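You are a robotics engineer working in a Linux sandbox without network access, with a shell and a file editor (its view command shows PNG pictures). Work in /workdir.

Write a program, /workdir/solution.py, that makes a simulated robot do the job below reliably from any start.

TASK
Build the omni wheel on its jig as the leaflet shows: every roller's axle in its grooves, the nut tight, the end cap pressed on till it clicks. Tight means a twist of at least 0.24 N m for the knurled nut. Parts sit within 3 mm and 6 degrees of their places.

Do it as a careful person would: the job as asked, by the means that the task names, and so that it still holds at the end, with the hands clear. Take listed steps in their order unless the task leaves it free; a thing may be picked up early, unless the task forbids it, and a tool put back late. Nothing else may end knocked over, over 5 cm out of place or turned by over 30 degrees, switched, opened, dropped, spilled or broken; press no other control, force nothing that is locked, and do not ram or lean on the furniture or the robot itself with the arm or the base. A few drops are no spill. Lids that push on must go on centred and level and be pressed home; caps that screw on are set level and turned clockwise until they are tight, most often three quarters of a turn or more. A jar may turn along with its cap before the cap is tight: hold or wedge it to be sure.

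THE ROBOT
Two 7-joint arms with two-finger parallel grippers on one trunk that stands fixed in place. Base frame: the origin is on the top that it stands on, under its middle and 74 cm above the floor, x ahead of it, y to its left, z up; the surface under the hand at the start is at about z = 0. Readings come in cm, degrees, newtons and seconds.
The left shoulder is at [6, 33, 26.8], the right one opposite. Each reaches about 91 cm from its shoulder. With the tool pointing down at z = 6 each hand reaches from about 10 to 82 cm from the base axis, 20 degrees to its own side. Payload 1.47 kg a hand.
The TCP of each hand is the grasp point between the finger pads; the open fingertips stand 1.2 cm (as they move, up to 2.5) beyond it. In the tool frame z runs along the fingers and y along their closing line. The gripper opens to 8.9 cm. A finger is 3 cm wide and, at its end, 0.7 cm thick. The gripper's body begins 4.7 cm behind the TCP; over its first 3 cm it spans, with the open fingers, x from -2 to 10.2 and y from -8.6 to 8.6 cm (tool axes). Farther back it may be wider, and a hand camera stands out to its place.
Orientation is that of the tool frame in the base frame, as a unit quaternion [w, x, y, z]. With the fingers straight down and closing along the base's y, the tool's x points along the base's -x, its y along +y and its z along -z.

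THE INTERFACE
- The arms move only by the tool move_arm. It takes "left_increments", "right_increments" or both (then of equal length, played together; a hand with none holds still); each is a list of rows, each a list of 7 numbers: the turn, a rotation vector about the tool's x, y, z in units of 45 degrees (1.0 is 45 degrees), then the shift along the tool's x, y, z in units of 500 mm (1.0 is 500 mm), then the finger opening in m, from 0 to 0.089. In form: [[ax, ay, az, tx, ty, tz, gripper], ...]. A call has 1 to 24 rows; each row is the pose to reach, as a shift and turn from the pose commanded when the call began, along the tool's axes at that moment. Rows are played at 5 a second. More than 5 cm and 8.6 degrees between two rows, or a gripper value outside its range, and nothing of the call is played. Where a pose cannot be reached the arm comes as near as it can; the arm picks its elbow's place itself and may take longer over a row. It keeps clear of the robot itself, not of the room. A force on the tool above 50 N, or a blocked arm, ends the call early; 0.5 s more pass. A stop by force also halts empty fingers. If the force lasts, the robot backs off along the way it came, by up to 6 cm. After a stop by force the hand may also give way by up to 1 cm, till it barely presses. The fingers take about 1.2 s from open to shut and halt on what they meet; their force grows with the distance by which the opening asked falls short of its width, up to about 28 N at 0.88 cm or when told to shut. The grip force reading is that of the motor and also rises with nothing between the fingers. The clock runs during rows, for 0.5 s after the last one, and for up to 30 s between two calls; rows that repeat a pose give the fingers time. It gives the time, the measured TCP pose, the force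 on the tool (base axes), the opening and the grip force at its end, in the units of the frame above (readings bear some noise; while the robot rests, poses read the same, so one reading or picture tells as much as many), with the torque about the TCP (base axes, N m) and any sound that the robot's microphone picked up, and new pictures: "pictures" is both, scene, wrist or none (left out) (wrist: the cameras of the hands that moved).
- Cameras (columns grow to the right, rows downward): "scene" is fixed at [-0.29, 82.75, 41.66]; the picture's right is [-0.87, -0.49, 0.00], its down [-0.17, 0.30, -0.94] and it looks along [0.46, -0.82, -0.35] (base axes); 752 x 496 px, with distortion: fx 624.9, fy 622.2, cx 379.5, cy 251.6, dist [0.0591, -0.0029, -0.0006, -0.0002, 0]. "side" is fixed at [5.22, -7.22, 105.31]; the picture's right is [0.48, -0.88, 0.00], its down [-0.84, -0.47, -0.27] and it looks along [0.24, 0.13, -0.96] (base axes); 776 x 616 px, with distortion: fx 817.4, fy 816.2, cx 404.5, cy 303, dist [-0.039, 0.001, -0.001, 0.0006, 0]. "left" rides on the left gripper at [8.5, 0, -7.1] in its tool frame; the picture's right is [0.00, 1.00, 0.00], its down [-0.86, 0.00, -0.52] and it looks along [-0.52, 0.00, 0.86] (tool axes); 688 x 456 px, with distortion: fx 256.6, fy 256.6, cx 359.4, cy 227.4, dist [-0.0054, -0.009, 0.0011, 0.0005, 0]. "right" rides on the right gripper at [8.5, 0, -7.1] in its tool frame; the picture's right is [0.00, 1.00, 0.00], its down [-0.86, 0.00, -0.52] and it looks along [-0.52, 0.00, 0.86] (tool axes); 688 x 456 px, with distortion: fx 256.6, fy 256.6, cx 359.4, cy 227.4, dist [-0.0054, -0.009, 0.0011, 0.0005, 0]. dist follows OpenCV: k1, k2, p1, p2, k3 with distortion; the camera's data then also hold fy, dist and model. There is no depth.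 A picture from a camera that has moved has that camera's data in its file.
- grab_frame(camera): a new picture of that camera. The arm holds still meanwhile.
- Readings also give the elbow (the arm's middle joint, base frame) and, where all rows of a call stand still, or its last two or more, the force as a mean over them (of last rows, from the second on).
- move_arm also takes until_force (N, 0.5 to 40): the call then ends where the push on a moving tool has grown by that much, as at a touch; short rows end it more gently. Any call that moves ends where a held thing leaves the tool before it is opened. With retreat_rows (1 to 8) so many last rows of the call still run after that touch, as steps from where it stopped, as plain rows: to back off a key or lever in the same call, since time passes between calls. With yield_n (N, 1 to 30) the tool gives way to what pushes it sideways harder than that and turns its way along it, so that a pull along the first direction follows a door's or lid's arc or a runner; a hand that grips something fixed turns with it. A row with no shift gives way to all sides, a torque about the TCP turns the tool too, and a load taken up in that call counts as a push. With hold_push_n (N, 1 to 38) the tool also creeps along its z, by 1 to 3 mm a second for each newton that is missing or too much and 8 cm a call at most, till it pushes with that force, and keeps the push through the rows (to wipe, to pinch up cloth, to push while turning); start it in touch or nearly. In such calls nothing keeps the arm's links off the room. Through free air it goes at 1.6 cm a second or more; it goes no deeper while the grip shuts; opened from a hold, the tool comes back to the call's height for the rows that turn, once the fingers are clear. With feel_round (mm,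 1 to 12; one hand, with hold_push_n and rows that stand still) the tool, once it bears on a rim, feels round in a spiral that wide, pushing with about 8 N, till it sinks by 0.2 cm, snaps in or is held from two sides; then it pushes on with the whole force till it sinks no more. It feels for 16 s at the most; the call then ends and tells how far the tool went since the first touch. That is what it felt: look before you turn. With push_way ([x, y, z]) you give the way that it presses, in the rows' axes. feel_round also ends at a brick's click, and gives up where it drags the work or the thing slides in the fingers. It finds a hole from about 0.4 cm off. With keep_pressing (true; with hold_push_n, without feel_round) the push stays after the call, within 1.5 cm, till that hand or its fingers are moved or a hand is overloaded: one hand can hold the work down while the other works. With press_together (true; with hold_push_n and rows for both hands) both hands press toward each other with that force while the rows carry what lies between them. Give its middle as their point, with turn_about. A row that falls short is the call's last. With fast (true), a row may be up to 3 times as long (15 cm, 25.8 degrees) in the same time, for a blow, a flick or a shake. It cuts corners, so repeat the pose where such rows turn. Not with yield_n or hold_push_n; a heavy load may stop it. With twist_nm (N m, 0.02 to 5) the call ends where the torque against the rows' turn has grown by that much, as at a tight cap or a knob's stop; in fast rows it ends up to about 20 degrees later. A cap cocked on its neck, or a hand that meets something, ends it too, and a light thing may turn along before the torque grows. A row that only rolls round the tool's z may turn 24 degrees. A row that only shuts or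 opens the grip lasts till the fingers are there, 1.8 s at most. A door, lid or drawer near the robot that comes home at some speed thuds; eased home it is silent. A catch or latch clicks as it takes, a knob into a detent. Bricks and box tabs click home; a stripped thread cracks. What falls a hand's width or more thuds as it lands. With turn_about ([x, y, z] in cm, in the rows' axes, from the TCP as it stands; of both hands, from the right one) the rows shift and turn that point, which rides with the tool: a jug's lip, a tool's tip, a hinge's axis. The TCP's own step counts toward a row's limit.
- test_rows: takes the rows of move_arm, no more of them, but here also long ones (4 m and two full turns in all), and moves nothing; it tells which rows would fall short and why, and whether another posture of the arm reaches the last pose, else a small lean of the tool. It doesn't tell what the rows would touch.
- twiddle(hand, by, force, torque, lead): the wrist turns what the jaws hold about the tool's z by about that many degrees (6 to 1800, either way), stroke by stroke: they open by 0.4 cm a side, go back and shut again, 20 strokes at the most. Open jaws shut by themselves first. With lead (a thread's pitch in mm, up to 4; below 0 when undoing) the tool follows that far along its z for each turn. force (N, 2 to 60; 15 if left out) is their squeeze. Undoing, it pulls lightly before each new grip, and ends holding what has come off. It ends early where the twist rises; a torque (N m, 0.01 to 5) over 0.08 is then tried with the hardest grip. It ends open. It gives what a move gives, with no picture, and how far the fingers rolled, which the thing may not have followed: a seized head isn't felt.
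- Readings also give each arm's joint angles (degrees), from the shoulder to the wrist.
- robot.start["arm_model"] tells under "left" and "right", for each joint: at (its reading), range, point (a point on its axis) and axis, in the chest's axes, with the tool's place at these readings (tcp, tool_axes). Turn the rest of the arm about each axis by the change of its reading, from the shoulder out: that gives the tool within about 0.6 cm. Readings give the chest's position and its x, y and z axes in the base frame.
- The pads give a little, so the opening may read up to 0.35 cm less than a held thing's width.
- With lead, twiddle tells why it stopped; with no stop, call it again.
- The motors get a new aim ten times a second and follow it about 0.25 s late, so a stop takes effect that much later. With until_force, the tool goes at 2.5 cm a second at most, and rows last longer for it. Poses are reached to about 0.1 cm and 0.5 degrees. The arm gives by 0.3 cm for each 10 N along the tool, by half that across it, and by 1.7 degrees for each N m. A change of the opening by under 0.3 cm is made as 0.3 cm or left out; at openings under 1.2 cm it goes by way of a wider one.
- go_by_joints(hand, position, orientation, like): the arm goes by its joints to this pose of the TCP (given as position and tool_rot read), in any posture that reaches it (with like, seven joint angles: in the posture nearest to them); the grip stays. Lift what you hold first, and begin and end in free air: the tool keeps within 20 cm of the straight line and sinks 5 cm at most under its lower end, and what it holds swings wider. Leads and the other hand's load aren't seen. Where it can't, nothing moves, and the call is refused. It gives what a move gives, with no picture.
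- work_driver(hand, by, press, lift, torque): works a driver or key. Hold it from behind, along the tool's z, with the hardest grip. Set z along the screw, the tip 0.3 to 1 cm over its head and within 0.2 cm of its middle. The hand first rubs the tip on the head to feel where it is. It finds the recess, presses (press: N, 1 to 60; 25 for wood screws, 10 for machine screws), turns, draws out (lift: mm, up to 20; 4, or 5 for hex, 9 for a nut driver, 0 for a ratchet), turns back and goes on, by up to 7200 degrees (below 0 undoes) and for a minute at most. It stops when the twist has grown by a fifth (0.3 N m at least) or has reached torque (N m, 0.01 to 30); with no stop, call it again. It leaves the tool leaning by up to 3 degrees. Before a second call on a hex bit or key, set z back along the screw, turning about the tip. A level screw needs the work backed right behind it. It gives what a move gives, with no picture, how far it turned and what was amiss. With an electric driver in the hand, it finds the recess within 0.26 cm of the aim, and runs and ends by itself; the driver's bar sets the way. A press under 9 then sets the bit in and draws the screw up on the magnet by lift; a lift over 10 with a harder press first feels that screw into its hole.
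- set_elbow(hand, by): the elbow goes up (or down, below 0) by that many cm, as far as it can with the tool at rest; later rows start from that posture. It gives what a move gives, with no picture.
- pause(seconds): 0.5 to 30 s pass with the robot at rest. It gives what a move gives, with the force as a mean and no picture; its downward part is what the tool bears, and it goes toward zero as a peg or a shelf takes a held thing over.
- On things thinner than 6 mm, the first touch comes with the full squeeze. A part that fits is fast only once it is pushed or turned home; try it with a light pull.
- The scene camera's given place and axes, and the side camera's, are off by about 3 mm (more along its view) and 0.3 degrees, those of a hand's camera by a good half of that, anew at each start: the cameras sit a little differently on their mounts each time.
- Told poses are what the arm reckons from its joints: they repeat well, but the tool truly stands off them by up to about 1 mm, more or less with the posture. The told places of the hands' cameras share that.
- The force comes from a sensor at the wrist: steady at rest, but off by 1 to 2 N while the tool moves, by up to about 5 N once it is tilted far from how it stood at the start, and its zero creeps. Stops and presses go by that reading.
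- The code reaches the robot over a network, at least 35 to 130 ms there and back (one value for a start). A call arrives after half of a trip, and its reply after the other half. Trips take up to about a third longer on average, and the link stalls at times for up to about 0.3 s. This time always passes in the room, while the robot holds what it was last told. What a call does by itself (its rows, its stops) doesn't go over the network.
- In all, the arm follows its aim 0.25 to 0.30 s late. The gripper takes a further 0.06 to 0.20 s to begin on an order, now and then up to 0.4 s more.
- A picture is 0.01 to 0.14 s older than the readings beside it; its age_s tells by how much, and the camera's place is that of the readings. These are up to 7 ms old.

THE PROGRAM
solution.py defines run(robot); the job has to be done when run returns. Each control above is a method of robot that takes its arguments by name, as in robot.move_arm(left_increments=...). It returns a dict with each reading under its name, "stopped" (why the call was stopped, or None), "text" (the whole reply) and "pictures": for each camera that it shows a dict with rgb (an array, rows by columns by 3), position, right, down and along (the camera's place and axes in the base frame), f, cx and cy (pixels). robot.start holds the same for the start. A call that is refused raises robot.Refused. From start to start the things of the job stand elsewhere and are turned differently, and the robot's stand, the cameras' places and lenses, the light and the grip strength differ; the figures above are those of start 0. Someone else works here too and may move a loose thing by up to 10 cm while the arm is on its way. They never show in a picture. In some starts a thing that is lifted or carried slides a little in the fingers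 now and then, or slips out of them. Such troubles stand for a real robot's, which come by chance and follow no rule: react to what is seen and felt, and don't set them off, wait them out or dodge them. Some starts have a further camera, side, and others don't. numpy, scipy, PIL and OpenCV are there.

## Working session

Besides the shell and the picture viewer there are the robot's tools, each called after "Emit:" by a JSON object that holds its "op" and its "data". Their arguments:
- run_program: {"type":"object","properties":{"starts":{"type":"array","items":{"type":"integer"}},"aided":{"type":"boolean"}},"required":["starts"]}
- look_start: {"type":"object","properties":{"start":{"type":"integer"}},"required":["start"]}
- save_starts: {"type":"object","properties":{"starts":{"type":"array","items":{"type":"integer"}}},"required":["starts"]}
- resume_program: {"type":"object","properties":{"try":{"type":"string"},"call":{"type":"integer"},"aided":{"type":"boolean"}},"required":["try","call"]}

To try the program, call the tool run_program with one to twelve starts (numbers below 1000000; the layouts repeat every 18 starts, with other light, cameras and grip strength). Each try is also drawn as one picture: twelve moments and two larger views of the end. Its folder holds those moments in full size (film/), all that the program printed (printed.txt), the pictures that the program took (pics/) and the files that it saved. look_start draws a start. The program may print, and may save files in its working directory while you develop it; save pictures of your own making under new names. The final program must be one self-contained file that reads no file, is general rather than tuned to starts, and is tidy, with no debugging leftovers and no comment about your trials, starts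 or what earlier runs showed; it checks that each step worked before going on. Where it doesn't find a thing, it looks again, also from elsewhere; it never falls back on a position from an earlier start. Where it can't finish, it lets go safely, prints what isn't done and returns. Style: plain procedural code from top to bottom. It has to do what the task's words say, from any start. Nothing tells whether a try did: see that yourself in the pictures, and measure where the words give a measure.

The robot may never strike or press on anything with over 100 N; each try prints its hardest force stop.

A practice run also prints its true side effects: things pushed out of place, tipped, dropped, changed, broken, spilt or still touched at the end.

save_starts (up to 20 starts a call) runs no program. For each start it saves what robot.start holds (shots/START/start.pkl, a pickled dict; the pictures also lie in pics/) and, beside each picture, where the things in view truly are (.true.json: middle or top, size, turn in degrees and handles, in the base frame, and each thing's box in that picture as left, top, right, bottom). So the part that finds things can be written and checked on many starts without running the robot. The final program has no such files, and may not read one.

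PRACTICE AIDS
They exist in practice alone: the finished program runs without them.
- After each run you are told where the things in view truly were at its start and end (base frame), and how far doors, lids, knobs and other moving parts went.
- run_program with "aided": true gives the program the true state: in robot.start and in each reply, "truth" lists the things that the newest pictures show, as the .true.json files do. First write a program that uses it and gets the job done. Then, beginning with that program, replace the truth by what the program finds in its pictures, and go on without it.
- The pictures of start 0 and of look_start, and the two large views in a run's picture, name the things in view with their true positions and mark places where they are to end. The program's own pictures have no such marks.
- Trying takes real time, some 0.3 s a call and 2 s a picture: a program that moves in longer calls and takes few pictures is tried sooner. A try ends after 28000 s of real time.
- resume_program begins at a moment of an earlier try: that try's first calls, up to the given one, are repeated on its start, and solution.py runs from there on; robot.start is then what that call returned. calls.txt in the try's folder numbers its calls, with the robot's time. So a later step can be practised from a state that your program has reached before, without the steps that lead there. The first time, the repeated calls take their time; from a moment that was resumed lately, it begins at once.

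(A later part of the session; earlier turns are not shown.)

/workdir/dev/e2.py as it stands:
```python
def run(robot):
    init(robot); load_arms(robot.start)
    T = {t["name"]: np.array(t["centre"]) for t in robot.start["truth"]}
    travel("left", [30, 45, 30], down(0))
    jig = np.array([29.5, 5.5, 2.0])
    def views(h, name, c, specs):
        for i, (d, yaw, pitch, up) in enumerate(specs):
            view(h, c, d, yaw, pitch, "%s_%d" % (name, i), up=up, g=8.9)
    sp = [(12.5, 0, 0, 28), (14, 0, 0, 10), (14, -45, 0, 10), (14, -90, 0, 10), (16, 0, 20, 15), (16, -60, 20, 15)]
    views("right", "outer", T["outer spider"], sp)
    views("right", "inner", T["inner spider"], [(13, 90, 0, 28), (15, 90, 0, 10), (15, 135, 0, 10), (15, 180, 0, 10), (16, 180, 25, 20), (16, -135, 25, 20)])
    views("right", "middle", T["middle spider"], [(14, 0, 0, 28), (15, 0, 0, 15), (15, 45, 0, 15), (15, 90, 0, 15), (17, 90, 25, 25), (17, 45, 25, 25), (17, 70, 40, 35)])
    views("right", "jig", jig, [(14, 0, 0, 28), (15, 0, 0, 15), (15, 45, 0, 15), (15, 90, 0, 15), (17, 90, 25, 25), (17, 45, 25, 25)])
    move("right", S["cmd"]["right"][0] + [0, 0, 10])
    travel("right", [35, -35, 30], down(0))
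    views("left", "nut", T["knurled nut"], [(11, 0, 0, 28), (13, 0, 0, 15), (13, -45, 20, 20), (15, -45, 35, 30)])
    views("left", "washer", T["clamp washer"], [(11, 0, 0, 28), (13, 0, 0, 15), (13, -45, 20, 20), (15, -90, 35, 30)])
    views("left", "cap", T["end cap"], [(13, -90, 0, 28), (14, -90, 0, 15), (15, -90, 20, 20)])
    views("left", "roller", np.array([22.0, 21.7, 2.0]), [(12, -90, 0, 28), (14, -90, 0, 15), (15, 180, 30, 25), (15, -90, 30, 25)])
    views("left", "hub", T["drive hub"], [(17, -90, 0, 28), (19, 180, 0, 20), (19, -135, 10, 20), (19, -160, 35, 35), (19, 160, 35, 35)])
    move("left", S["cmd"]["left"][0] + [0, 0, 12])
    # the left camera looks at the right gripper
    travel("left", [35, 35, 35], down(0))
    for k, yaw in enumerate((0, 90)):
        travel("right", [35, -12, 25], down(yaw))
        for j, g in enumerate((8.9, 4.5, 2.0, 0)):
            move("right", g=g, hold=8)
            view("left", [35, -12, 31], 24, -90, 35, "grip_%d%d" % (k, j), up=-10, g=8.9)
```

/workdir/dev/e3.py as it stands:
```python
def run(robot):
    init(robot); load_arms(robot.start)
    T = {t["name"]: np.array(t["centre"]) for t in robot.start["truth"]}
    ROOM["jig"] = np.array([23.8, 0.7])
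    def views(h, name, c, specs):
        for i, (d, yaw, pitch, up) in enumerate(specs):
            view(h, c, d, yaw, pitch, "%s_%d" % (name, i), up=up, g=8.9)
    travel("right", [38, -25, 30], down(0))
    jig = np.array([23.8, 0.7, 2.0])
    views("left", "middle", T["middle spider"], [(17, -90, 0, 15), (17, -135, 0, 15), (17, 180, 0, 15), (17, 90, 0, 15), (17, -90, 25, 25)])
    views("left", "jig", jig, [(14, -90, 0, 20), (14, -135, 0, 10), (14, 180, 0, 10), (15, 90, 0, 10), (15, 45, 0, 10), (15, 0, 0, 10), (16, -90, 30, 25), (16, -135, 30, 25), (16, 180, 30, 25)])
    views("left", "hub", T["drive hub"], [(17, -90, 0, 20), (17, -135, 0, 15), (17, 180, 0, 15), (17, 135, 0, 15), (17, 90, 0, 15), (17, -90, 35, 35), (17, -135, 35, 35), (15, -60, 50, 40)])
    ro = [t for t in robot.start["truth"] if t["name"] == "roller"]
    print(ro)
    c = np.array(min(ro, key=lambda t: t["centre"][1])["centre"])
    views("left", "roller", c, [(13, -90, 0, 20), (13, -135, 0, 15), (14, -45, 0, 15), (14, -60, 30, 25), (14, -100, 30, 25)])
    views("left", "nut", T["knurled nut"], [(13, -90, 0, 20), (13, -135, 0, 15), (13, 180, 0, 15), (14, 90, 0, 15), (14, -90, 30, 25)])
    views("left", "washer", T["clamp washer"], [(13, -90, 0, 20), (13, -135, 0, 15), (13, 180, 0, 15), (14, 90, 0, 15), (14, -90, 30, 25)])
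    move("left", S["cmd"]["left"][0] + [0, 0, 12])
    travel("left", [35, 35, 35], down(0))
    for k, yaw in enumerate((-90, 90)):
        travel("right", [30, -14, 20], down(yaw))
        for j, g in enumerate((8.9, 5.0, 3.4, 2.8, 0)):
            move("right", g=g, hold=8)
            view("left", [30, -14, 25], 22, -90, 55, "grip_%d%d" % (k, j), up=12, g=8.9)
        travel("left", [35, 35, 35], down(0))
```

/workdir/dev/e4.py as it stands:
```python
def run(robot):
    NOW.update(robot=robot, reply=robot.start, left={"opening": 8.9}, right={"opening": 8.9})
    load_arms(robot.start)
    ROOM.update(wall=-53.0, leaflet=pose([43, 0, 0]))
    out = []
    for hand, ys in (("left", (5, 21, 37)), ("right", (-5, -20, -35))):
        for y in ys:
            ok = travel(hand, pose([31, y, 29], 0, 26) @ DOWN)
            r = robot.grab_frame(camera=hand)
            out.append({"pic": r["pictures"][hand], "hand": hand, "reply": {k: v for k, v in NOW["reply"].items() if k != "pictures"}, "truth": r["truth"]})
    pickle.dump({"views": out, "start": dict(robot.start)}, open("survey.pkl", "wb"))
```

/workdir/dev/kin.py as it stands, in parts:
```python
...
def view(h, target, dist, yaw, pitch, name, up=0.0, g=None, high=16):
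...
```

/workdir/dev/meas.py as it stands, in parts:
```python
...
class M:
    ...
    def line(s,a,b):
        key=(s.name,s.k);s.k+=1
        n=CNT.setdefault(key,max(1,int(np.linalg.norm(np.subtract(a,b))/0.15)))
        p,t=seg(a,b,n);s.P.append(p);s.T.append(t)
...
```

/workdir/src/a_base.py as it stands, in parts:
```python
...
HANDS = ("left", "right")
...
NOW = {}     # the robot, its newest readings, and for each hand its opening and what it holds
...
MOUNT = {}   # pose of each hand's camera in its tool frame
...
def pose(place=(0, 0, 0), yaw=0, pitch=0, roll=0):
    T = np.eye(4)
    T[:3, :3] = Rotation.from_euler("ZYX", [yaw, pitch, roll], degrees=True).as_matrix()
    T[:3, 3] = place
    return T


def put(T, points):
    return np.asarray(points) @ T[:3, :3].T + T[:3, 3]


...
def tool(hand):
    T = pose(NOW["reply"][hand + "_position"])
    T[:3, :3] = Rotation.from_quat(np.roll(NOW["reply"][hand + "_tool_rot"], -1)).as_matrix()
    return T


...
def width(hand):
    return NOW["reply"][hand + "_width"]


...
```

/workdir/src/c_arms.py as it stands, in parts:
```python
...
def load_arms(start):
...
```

View /workdir/pics/a.png

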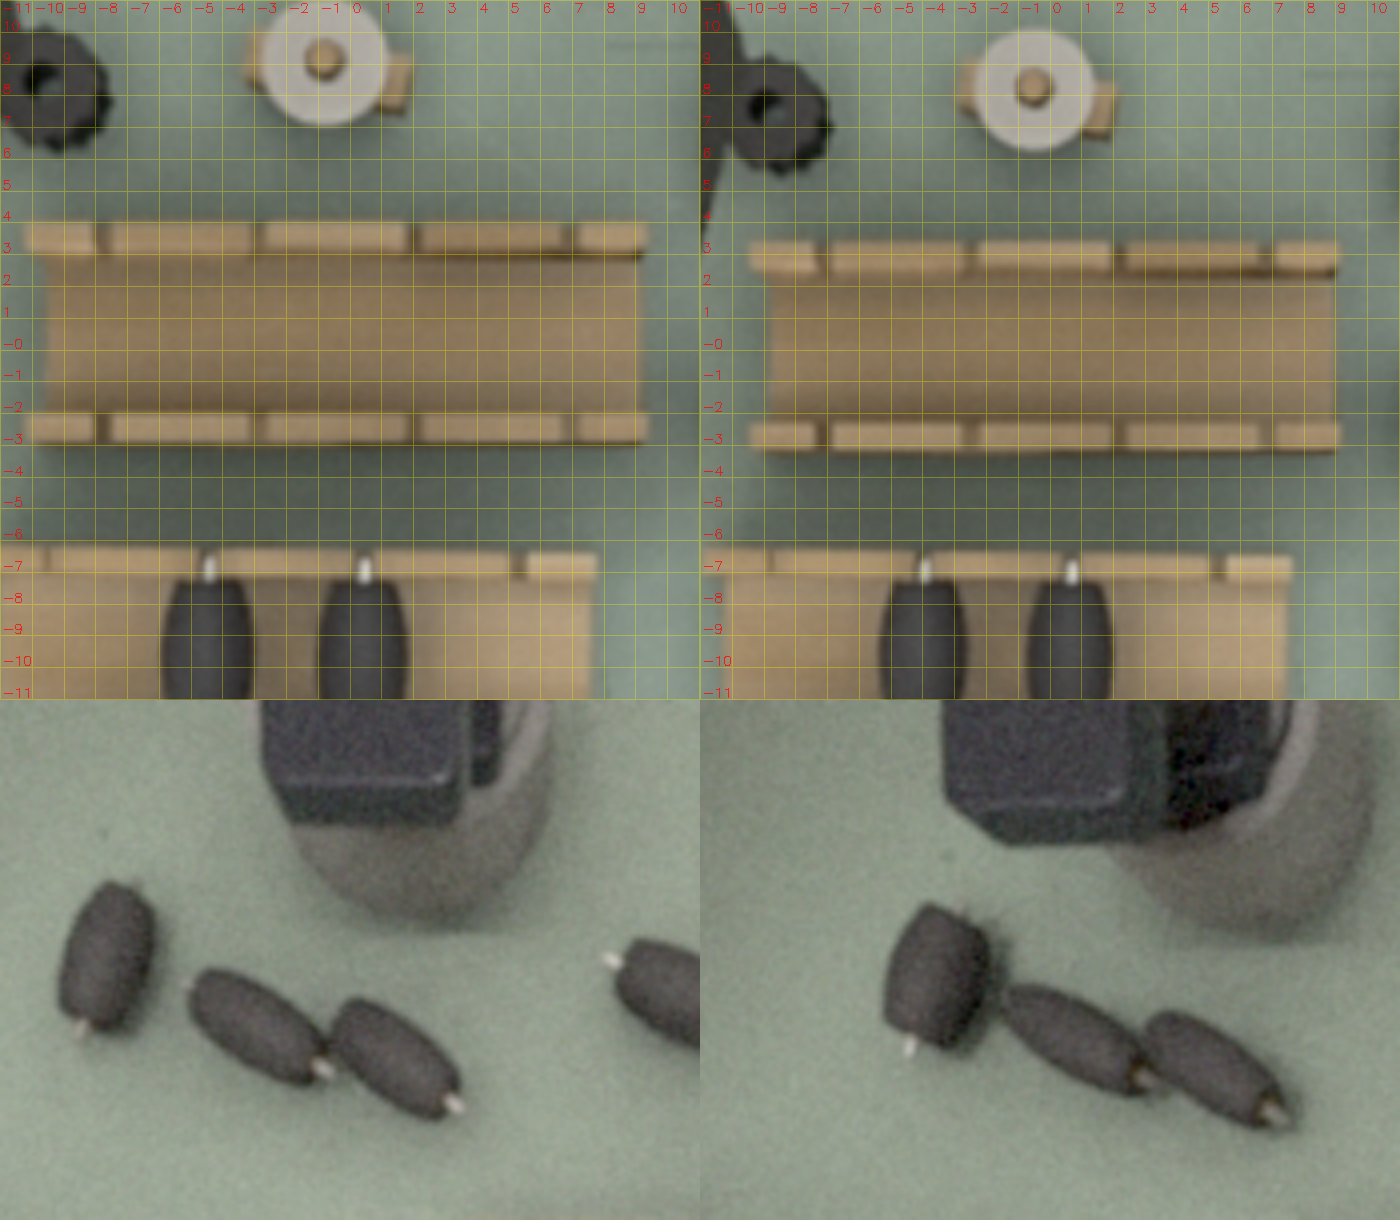

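View /workdir/pics/b.png

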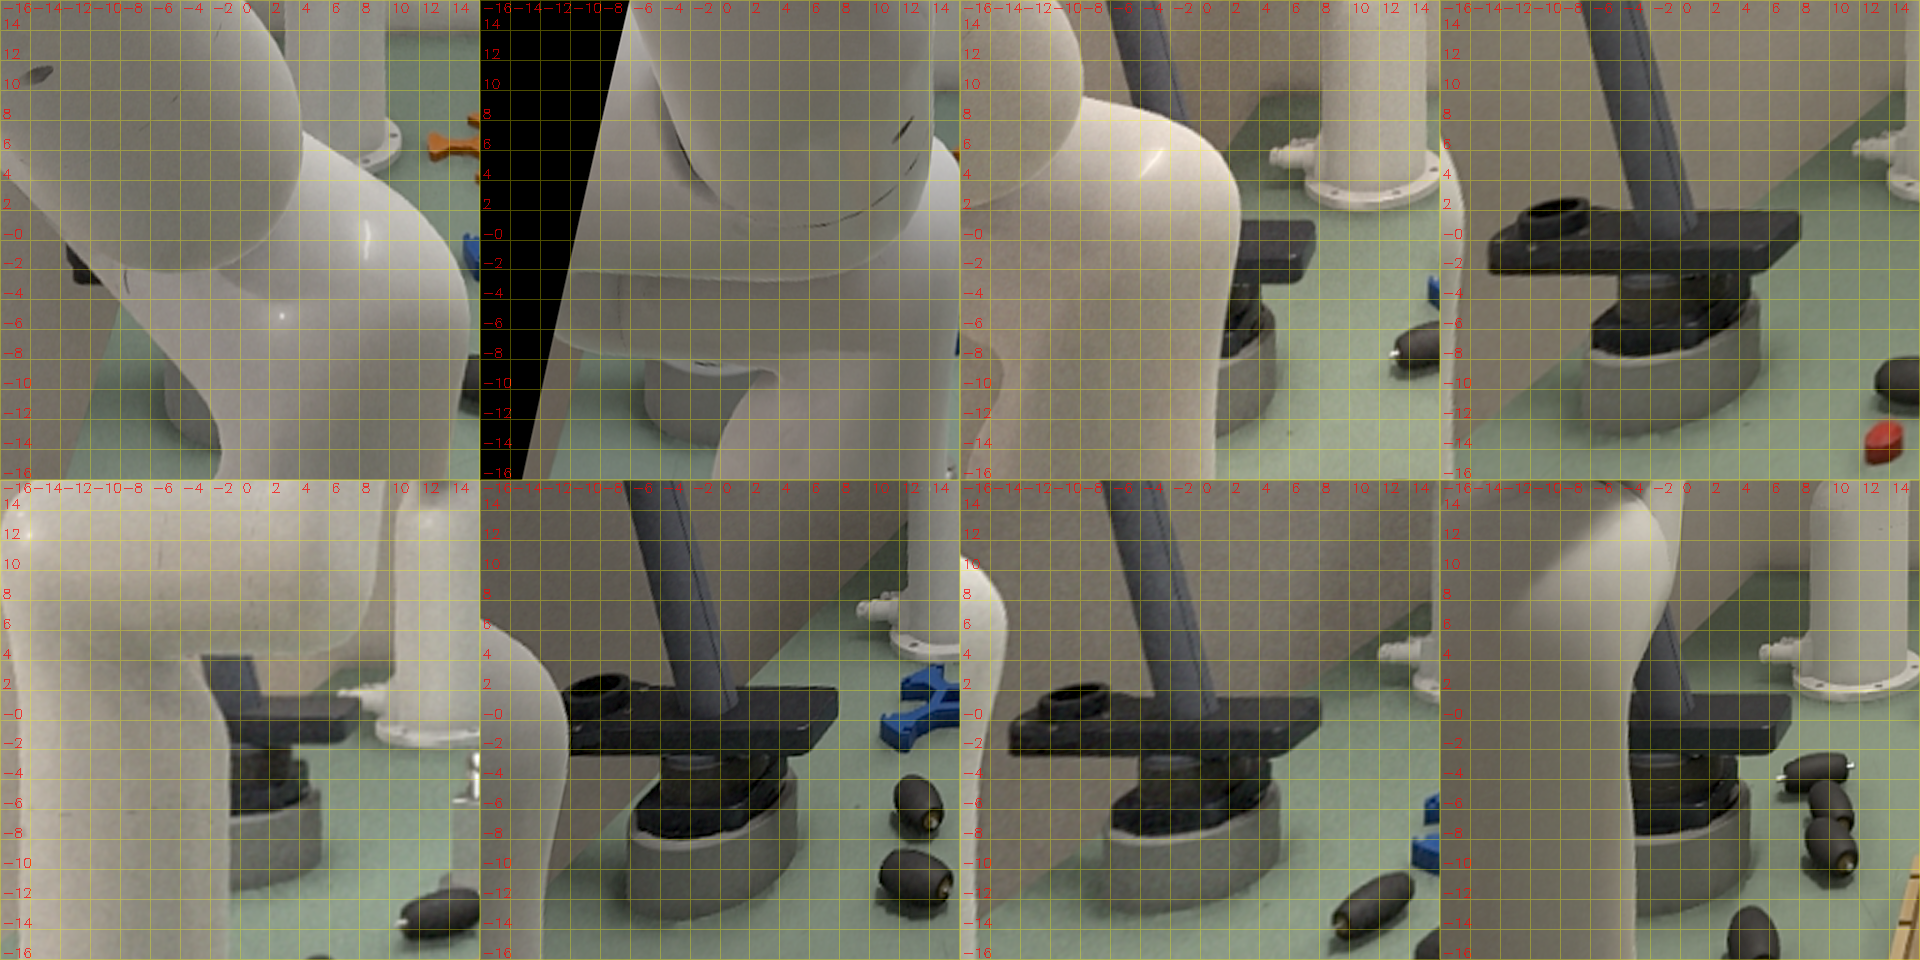

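```bash
cd /workdir; cat > src/b_shapes.py <<'E'
# ---------------------------------------------------------------- shapes of the parts and the gripper

CELL = 0.025
SEAT = 4.84  # from the wheel's axis to a roller's axle


def circle(radius, count=48):
    angle = np.arange(count) * 2 * np.pi / count
    return np.c_[np.cos(angle), np.sin(angle)] * np.reshape(radius, (-1, 1))


def oblong(x, y, offset=(0, 0)):
    return np.array([[x, y], [-x, y], [-x, -y], [x, -y]]) + offset


def star(yaw, grooves=False):
    """Outline of a spider's layer with a notch for a roller toward yaw."""
    groove = [(4.6, 2.42), (4.6, 3.06), (5.07, 3.06), (5.07, 2.42)] * grooves
    half = np.array([(1.99, 1.1), (3.39, 2.42), *groove, (5.38, 2.42), (5.38, 3.09)])
    arm = np.vstack([half, [(4.3, 4.3)], half[::-1, ::-1]])
    return np.vstack([arm @ pose(yaw=yaw + 90 * k)[:2, :2].T for k in range(4)])


def spider(low, high, yaw, grooves=False):
    hole, floor = oblong(1.14, 1.14), high - 0.39 * grooves
    return [(star(yaw), low, floor, hole)] + [(star(yaw, True), floor, high, hole)] * grooves


def barrel(z):
    return 1.39 - 0.48 * (z / 2.33) ** 2


# Each thing as flat slabs (outline, bottom, top, hole) and turned pieces (radius against height, bore).
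SLABS = {
    "jig": [(oblong(5.37, 5.37), 0, 0.81, None), (oblong(0.44, 0.44), 2.68, 4.09, None)],
    "hub": [(oblong(1.085, 1.085), 0.58, 5.89, None)],
    "inner spider": spider(0, 1.65, 0, True),
    "middle spider": spider(0, 1.27, 0) + spider(1.27, 2.92, 45, True),
    "outer spider": spider(0, 0.88, 45),
    "nut": [(circle([1.79, 1.59] * 12, 24), 0, 1.38, circle(0.64, 24))],
    "rest": [(oblong(2.5, 0.8), 0, 1.0, None)],
    "tray": [(oblong(9.2, 3.2), 0, 0.3, None)] + [(oblong(9.2, 0.4, (0, y)), 0.3, 2.2, None) for y in (-2.8, 2.8)],
}
TURNED = {
    "jig": [([(2.2, 0.81), (2.2, 2.68)], 0)],
    "hub": [([(2.3, 0), (2.3, 0.58)], 0), ([(0.5, 5.89), (0.5, 9.06)], 0)],
    "washer": [([(1.9, 0), (1.9, 0.4)], 0.64)],
    "rest": [([(0.5, 1.0), (0.5, 1.7)], 0)],
    "cap": [([(1.1, 0), (1.1, 1.16)], 0), ([(1.1, 1.16), (0.7, 1.6)], 0)],
    "roller": [([(barrel(z), z) for z in np.linspace(-2.33, 2.33, 15)], 0),
               ([(0.15, -3.0), (0.15, -2.33)], 0), ([(0.15, 2.33), (0.15, 3.0)], 0)],
}


def line_points(a, b):
    count = max(1, int(norm(b - a) / 0.2))
    points = a + ((np.arange(count) + 0.5) / count)[:, None] * (b - a)
    return np.c_[points, np.tile((b - a) / norm(b - a), (count, 1))]


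def solid_at(model, points):
    cell = np.clip((points - model["low"]) / CELL + 0.5, 0, model["last"]).astype(np.intp)
    return (model["plan"][cell[..., 1], cell[..., 0]] & model["levels"][cell[..., 2]]) > 0


@functools.cache
def shape(kind):
    """A thing's volume, its sharp edges (point and direction), its round flanks and points all over its skin."""
    slabs, edges, flanks = list(SLABS.get(kind, [])), [], []
    rims = [(loop, z) for outline, low, high, hole in slabs for loop in (outline, hole) for z in (low, high)]
    for outline, low, high, hole in slabs:
        for corner in [*outline, *(hole if hole is not None and len(hole) == 4 else [])]:
            edges.append(line_points(np.r_[corner, low], np.r_[corner, high]))
    for profile, bore in TURNED.get(kind, []):
        hole = circle(bore, 24) if bore else None
        rims += [(loop, z) for r, z in (profile[0], profile[-1]) for loop in (circle(r, int(10 + 22 * r)), hole)]
        for (r0, z0), (r1, z1) in itertools.pairwise(profile):
            slabs.append((circle(min(r0, r1)), z0, z1, hole))
            flanks += [(r, z, (r1 - r0) / (z1 - z0)) for r, z, *_ in line_points(np.array([r0, z0]), np.array([r1, z1]))]
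    corners = np.array([(*p, z) for outline, low, high, _ in slabs for p in outline for z in (low, high)])
    model = {"low": corners.min(0) - 0.1, "high": corners.max(0) + 0.1, "flanks": np.reshape(flanks, (-1, 3)),
             "frame": pose(pitch=90 * (kind == "roller"))}
    size = np.ceil((model["high"] - model["low"]) / CELL).astype(int)
    model.update(last=size - 1, plan=np.zeros(size[1::-1], np.uint32), levels=np.zeros(size[2], np.uint32))
    heights = model["low"][2] + CELL * np.arange(size[2])
    for bit, (outline, low, high, hole) in enumerate(slabs):
        loops = [np.round((loop - model["low"][:2]) / CELL).astype(np.int32) for loop in (outline, hole) if loop is not None]
        mask = cv2.erode(cv2.fillPoly(np.zeros(size[1::-1], np.uint8), loops, 1), np.ones((3, 3)))
        model["plan"] |= mask.astype(np.uint32) << bit
        model["levels"] |= ((heights > low - 0.001) & (heights < high + 0.001)).astype(np.uint32) << bit
    level = np.vstack([line_points(np.r_[a, z], np.r_[b, z]) for loop, z in rims if loop is not None
                       for a, b in zip(loop, np.roll(loop, -1, 0))])
    across = np.cross(level[:, 3:], [0, 0, 0.09])
    around = sum(solid_at(model, level[:, :3] + s * across + [0, 0, up]) for s in (-1, 1) for up in (-0.09, 0.09))
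    model["edges"] = np.vstack(edges + [level[(around % 2 == 1) | (kind in ("roller", "cap"))]])
    grid = np.stack(np.meshgrid(*[np.arange(a + 0.16, b, 0.22) for a, b in zip(model["low"], model["high"])]), -1)
    grid = grid[solid_at(model, grid)]
    buried = np.all([solid_at(model, grid + d) for d in 0.23 * np.r_[np.eye(3), -np.eye(3)]], 0)
    model["skin"] = np.unique(np.vstack([grid[~buried], model["edges"][:, :3]]).round(2), axis=0)
    return model


def skin(thing):
    model = shape(thing["kind"])
    return put(thing["pose"] @ model["frame"], model["skin"])


def outline(kind, T, eye):
    """Points and directions of the edges that the thing may show to this eye."""
    model = shape(kind)
    T = T @ model["frame"]
    eye, (r, z, slope), edges = put(inv(T), eye), model["flanks"].T, [model["edges"]]
    spread = (r + slope * (eye[2] - z)) / max(1e-6, norm(eye[:2]))
    for side in (1, -1):
        angle = math.atan2(eye[1], eye[0]) + side * np.arccos(np.clip(spread, -1, 1))
        points = np.c_[r * np.cos(angle), r * np.sin(angle), z]
        along = np.cross(np.c_[np.cos(angle), np.sin(angle), -slope], points - eye)
        edges.append(np.c_[points, along / norm(along, axis=1)[:, None]][abs(spread) < 1])
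    edges = np.vstack(edges)
    return put(T, edges[:, :3]), edges[:, 3:] @ T[:3, :3].T


def crossing(points, eye, low, high):
    """Where the sight lines from points (0) to the eye (1) enter and leave a box."""
    ray = eye - points + 1e-9
    a, b = (low - points) / ray, (high - points) / ray
    return np.maximum(np.minimum(a, b).max(-1), 0), np.minimum(np.maximum(a, b).min(-1), 1)


def hides(kind, T, points, eye):
    model = shape(kind)
    back = inv(T @ model["frame"])
    points, eye = put(back, points), put(back, eye)
    enter, leave = crossing(points, eye, model["low"], model["high"])
    enter = np.maximum(enter, 0.06 / norm(eye - points, axis=1))
    hidden = leave > enter
    share = enter[hidden, None] + (leave - enter)[hidden, None] * np.linspace(0, 1, 40) ** 1.5
    hidden[hidden] = solid_at(model, points[hidden, None] + share[..., None] * (eye - points[hidden, None])).any(1)
    return hidden


def fingertip(opening):
    """How far the fingertips stand beyond the TCP; they swing on links."""
    return math.sqrt(5.7 ** 2 - (opening / 2 - 0.75) ** 2) - 3.17


def gripper_boxes(opening):
    """The gripper as boxes in the tool frame: their low corners and their high corners."""
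    y, z = opening / 2, fingertip(opening)
    knuckle = 5.2 + 0.4 * opening
    half = [(-1.5, y, z - 1.4, 1.5, y + 0.72, z), (-1.5, y, z - 4.6, 1.5, y + 1.3, z - 1.4),
            (-2, 0, -7.5, 2, knuckle, -4.3), (-2.8, 0, -18, 2.8, 5.2, -6.5)]
    for k in range(4):
        out, depth = np.interp([k, k + 1], [0, 4], [y + 1.3, knuckle]), np.interp(k, [0, 4], [z - 3.7, -4.3])
        half.append((-1.7, out[0] - 1.5, -4.3, 1.7, out[1], depth))
    boxes = np.array(half + [(a, -e, c, d, -b, f) for a, b, c, d, e, f in half]
                     + [(6.8, -1.6, -10, 10.3, 1.6, -5.5), (2, -1, -14, 7, 1, -8.5), (-5, -2, -18, -2, 2, -7)])
    return boxes[:, :3], boxes[:, 3:]


E
cat > src/d_camera.py <<'E'
# ---------------------------------------------------------------- pictures

def told_camera(picture):
    T = pose(picture["position"])
    T[:3, :3] = Rotation.from_matrix(np.array([picture["right"], picture["down"], picture["along"]]).T).as_matrix()
    return T


def load_cameras(start):
    for hand in HANDS:
        MOUNT[hand] = inv(tool(hand)) @ told_camera(start["pictures"][hand])
        NOW[hand]["told mount"] = MOUNT[hand]


def gradients(image):
    return [cv2.Sobel(image, -1, dx, 1 - dx, ksize=3, scale=1 / 8) for dx in (1, 0)]


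def edge_field(image, floor):
    """Direction of the edges as a vector at twice their angle: of length 1 at clear edges, 0 on even ground."""
    gx, gy = gradients(image)
    xx, yy, xy = [(a * b).sum(2) for a, b in ((gx, gx), (gy, gy), (gx, gy))]
    return np.dstack([xx - yy, 2 * xy]) / (xx + yy + (floor * (image.mean(2) + 0.15)) ** 2)[..., None]


def make_view(hand, picture):
    T = tool(hand)
    T[:3, :3] = told_camera(picture)[:3, :3] @ NOW[hand]["told mount"][:3, :3].T
    image = cv2.GaussianBlur(picture["rgb"].astype(np.float32) / 255, (0, 0), 0.7)
    return {"hand": hand, "tool": T, "opening": width(hand), "image": image, "lens": picture}


def look(hand):
    return make_view(hand, NOW["robot"].grab_frame(camera=hand)["pictures"][hand])


def camera(view):
    return view["tool"] @ MOUNT[view["hand"]]


def project(view, points):
    lens = view["lens"]
    x, y, z = np.moveaxis(put(inv(camera(view)), points), -1, 0)
    x, y = [np.clip(c / np.maximum(z, 1e-3), -1.7, 1.7) for c in (x, y)]
    k1, k2, p1, p2, k3 = lens["dist"]
    r2 = np.minimum(x * x + y * y, 3.2)
    scale = 1 + r2 * (k1 + r2 * (k2 + r2 * k3))
    return np.stack([lens["f"] * (x * scale + 2 * p1 * x * y + p2 * (r2 + 2 * x * x)) + lens["cx"],
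                     lens["fy"] * (y * scale + 2 * p2 * x * y + p1 * (r2 + 2 * y * y)) + lens["cy"]], -1)


def sample(image, pixels):
    pixels = pixels.astype(np.float32)
    return cv2.remap(image, pixels if pixels.ndim == 3 else pixels[None], None, cv2.INTER_LINEAR).reshape(
        *pixels.shape[:-1], *image.shape[2:])


def in_sight(view, points):
    """Whether points lie in the picture and not behind the gripper."""
    pixels = project(view, points)
    seen = np.all((pixels > 4) & (pixels < np.array(view["image"].shape[1::-1]) - 5), -1)
    low, high = gripper_boxes(view["opening"])
    enter, leave = crossing(put(inv(view["tool"]), points[seen])[:, None], MOUNT[view["hand"]][:3, 3],
                            low[:-3] - [0.1, 0, 0], high[:-3] + [0.1, 0, 0.1])
    seen[seen] = ~(leave > enter).any(1)
    return seen


E
cat > dev/lib.py <<'E'
import pickle,glob,sys,time,os
for f in sorted(glob.glob('/workdir/src/*.py')): exec(open(f).read())
np.set_printoptions(precision=2,suppress=True,linewidth=200)
NAMES={'drive hub':'hub','clamp washer':'washer','knurled nut':'nut','end cap':'cap','roller holder':'tray','washer rest':'rest'}
def truth_thing(t):
    k=NAMES.get(t['name'],t['name']);c=np.array(t['centre'],float)
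    if k=='roller': return {'kind':k,'pose':pose(c,t['yaw']+90),'tilt':t.get('tilt')}
    c[2]=1.0 if k=='washer' else 0
    return {'kind':k,'pose':pose(c,t['yaw'])}
def load_survey(f):
    d=pickle.load(open(f,'rb'))
    NOW.update(reply=d['start'],left={'opening':8.9},right={'opening':8.9});load_arms(d['start']);load_cameras(d['start'])
    views=[];truth={}
    for v in d['views']:
        NOW['reply']=v['reply'];views.append(make_view(v['hand'],v['pic']))
        for t in v['truth']: truth[(t['name'],tuple(t['centre']))]=truth_thing(t)
    return views,list(truth.values())
SURVEYS=sorted(glob.glob('/workdir/runs/00[678]_*/survey.pkl'))
def show(view,gam=.7): return np.ascontiguousarray((255*(view['lens']['rgb'][...,::-1]/255.)**gam).astype(np.uint8))
def sheet(ims,cols,name='a'):
    ims=list(ims)
    while len(ims)%cols: ims.append(ims[0]*0)
    cv2.imwrite(f'/workdir/pics/{name}.png',np.vstack([np.hstack(ims[k:k+cols]) for k in range(0,len(ims),cols)]))
E
cat > dev/c1.py <<'E'
exec(open('/workdir/dev/lib.py').read())
import collections
t0=time.time()
for k in list(SLABS)+['washer','cap','roller']: m=shape(k);print(k,len(m['edges']),len(m['flanks']),len(m['skin']),end='; ')
print(time.time()-t0)
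out=np.full((900,1800,3),255,np.uint8)
col={'hub':(0,0,0),'washer':(128,128,0),'nut':(200,0,200),'cap':(0,0,255),'roller':(90,90,90),'inner spider':(255,0,0),'middle spider':(255,200,0),'outer spider':(0,128,255),'tray':(30,90,140),'table':(0,160,0)}
rng=np.random.default_rng(0)
for f in SURVEYS:
    views,truth=load_survey(f)
    for v in views:
        im=v['image'];tab=np.median(im[30:260,100:600].reshape(-1,3),0)
        if v is views[0] or v is views[3]: ref=tab;print((ref*255).round(),end=' ')
        eye=camera(v)[:3,3]
        S={'table':im[30:260,250:450].reshape(-1,3)[rng.integers(0,46000,150)]}
        for t in truth:
            if t['kind'] not in col: continue
            P=skin(t);P=P[rng.integers(0,len(P),300)]
            P=P[in_sight(v,P)]
            if len(P)==0: continue
            u=project(v,P);c=project(v,t['pose'][:3,3]+[0,0,.6*(t['kind']!='roller')])
            P=P[~hides(t['kind'],t['pose'],P+[0,0,.22],eye)]
            if len(P)<3: continue
            m=np.zeros(im.shape[:2],np.uint8);u=project(v,skin(t)).round().astype(int);u=u[(u>=0).all(1)&(u<[688,456]).all(1)];m[u[:,1],u[:,0]]=1
            m=cv2.erode(cv2.morphologyEx(m,cv2.MORPH_CLOSE,np.ones((3,3))),np.ones((7,7)))
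            u=project(v,P).round().astype(int);u=u[m[u[:,1],u[:,0]]>0][:12]
            S[t['kind']]=im[u[:,1],u[:,0]]
        for k,c in S.items():
            l=np.log((c+.03)/(ref+.03));a=l[:,0]-l[:,1];b=l[:,2]-l[:,1];br=l.mean(1)
            for x,y,z in zip(a,b,br):
                cv2.circle(out,(int(300+x*350),int(500-y*350)),1,col[k],-1)
                cv2.circle(out,(int(1200+x*350),int(300-z*300)),1,col[k],-1)
for x in np.arange(-.8,1.7,.2):
    for o in(300,1200): cv2.line(out,(int(o+x*350),0),(int(o+x*350),900),(220,220,220));cv2.putText(out,'%.1f'%x,(int(o+x*350),12),0,.4,0)
for y in np.arange(-1.6,1.2,.2):
    cv2.putText(out,'%.1f'%y,(0,int(500-y*350)),0,.4,0);cv2.putText(out,'%.1f'%y,(900,int(300-y*300)),0,.4,0)
cv2.imwrite('pics/a.png',out)
E
python3 dev/c1.py
```

```text
jig 616 9 6263; hub 346 17 2394; inner spider 1086 0 4470; middle spider 1858 0 7572; outer spider 796 0 3068; nut 288 0 1015; rest 194 3 704; tray 928 0 8372; washer 150 2 534; cap 127 7 384; roller 112 20 775; 0.18414831161499023
[93. 98. 80.] [87. 97. 81.] [103. 113.  96.] [109. 116.  96.] [ 98. 109.  90.] [80. 91. 76.] [107. 117. 101.] [109. 115.  94.] [130. 139. 113.] [113. 122.  96.] [115. 123. 106.] [108. 117.  99.] [ 94. 103.  88.] [119. 128. 108.] [103. 117. 103.] [103. 122. 111.] [ 98. 105.  88.] [ 97. 105.  86.] [94. 95. 76.] [91. 98. 81.] [103. 114.  97.] [113. 124. 106.] [104. 115.  96.] [88. 97. 80.] [122. 131. 111.] [103. 113.  94.] [110. 125. 111.] [111. 128. 115.] [129. 137. 118.] [ 92. 103.  92.] [ 98. 114. 102.] [111. 119. 101.] [102. 108.  96.] [118. 127. 111.] [ 97. 110.  96.] [ 97. 107.  89.] 
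```

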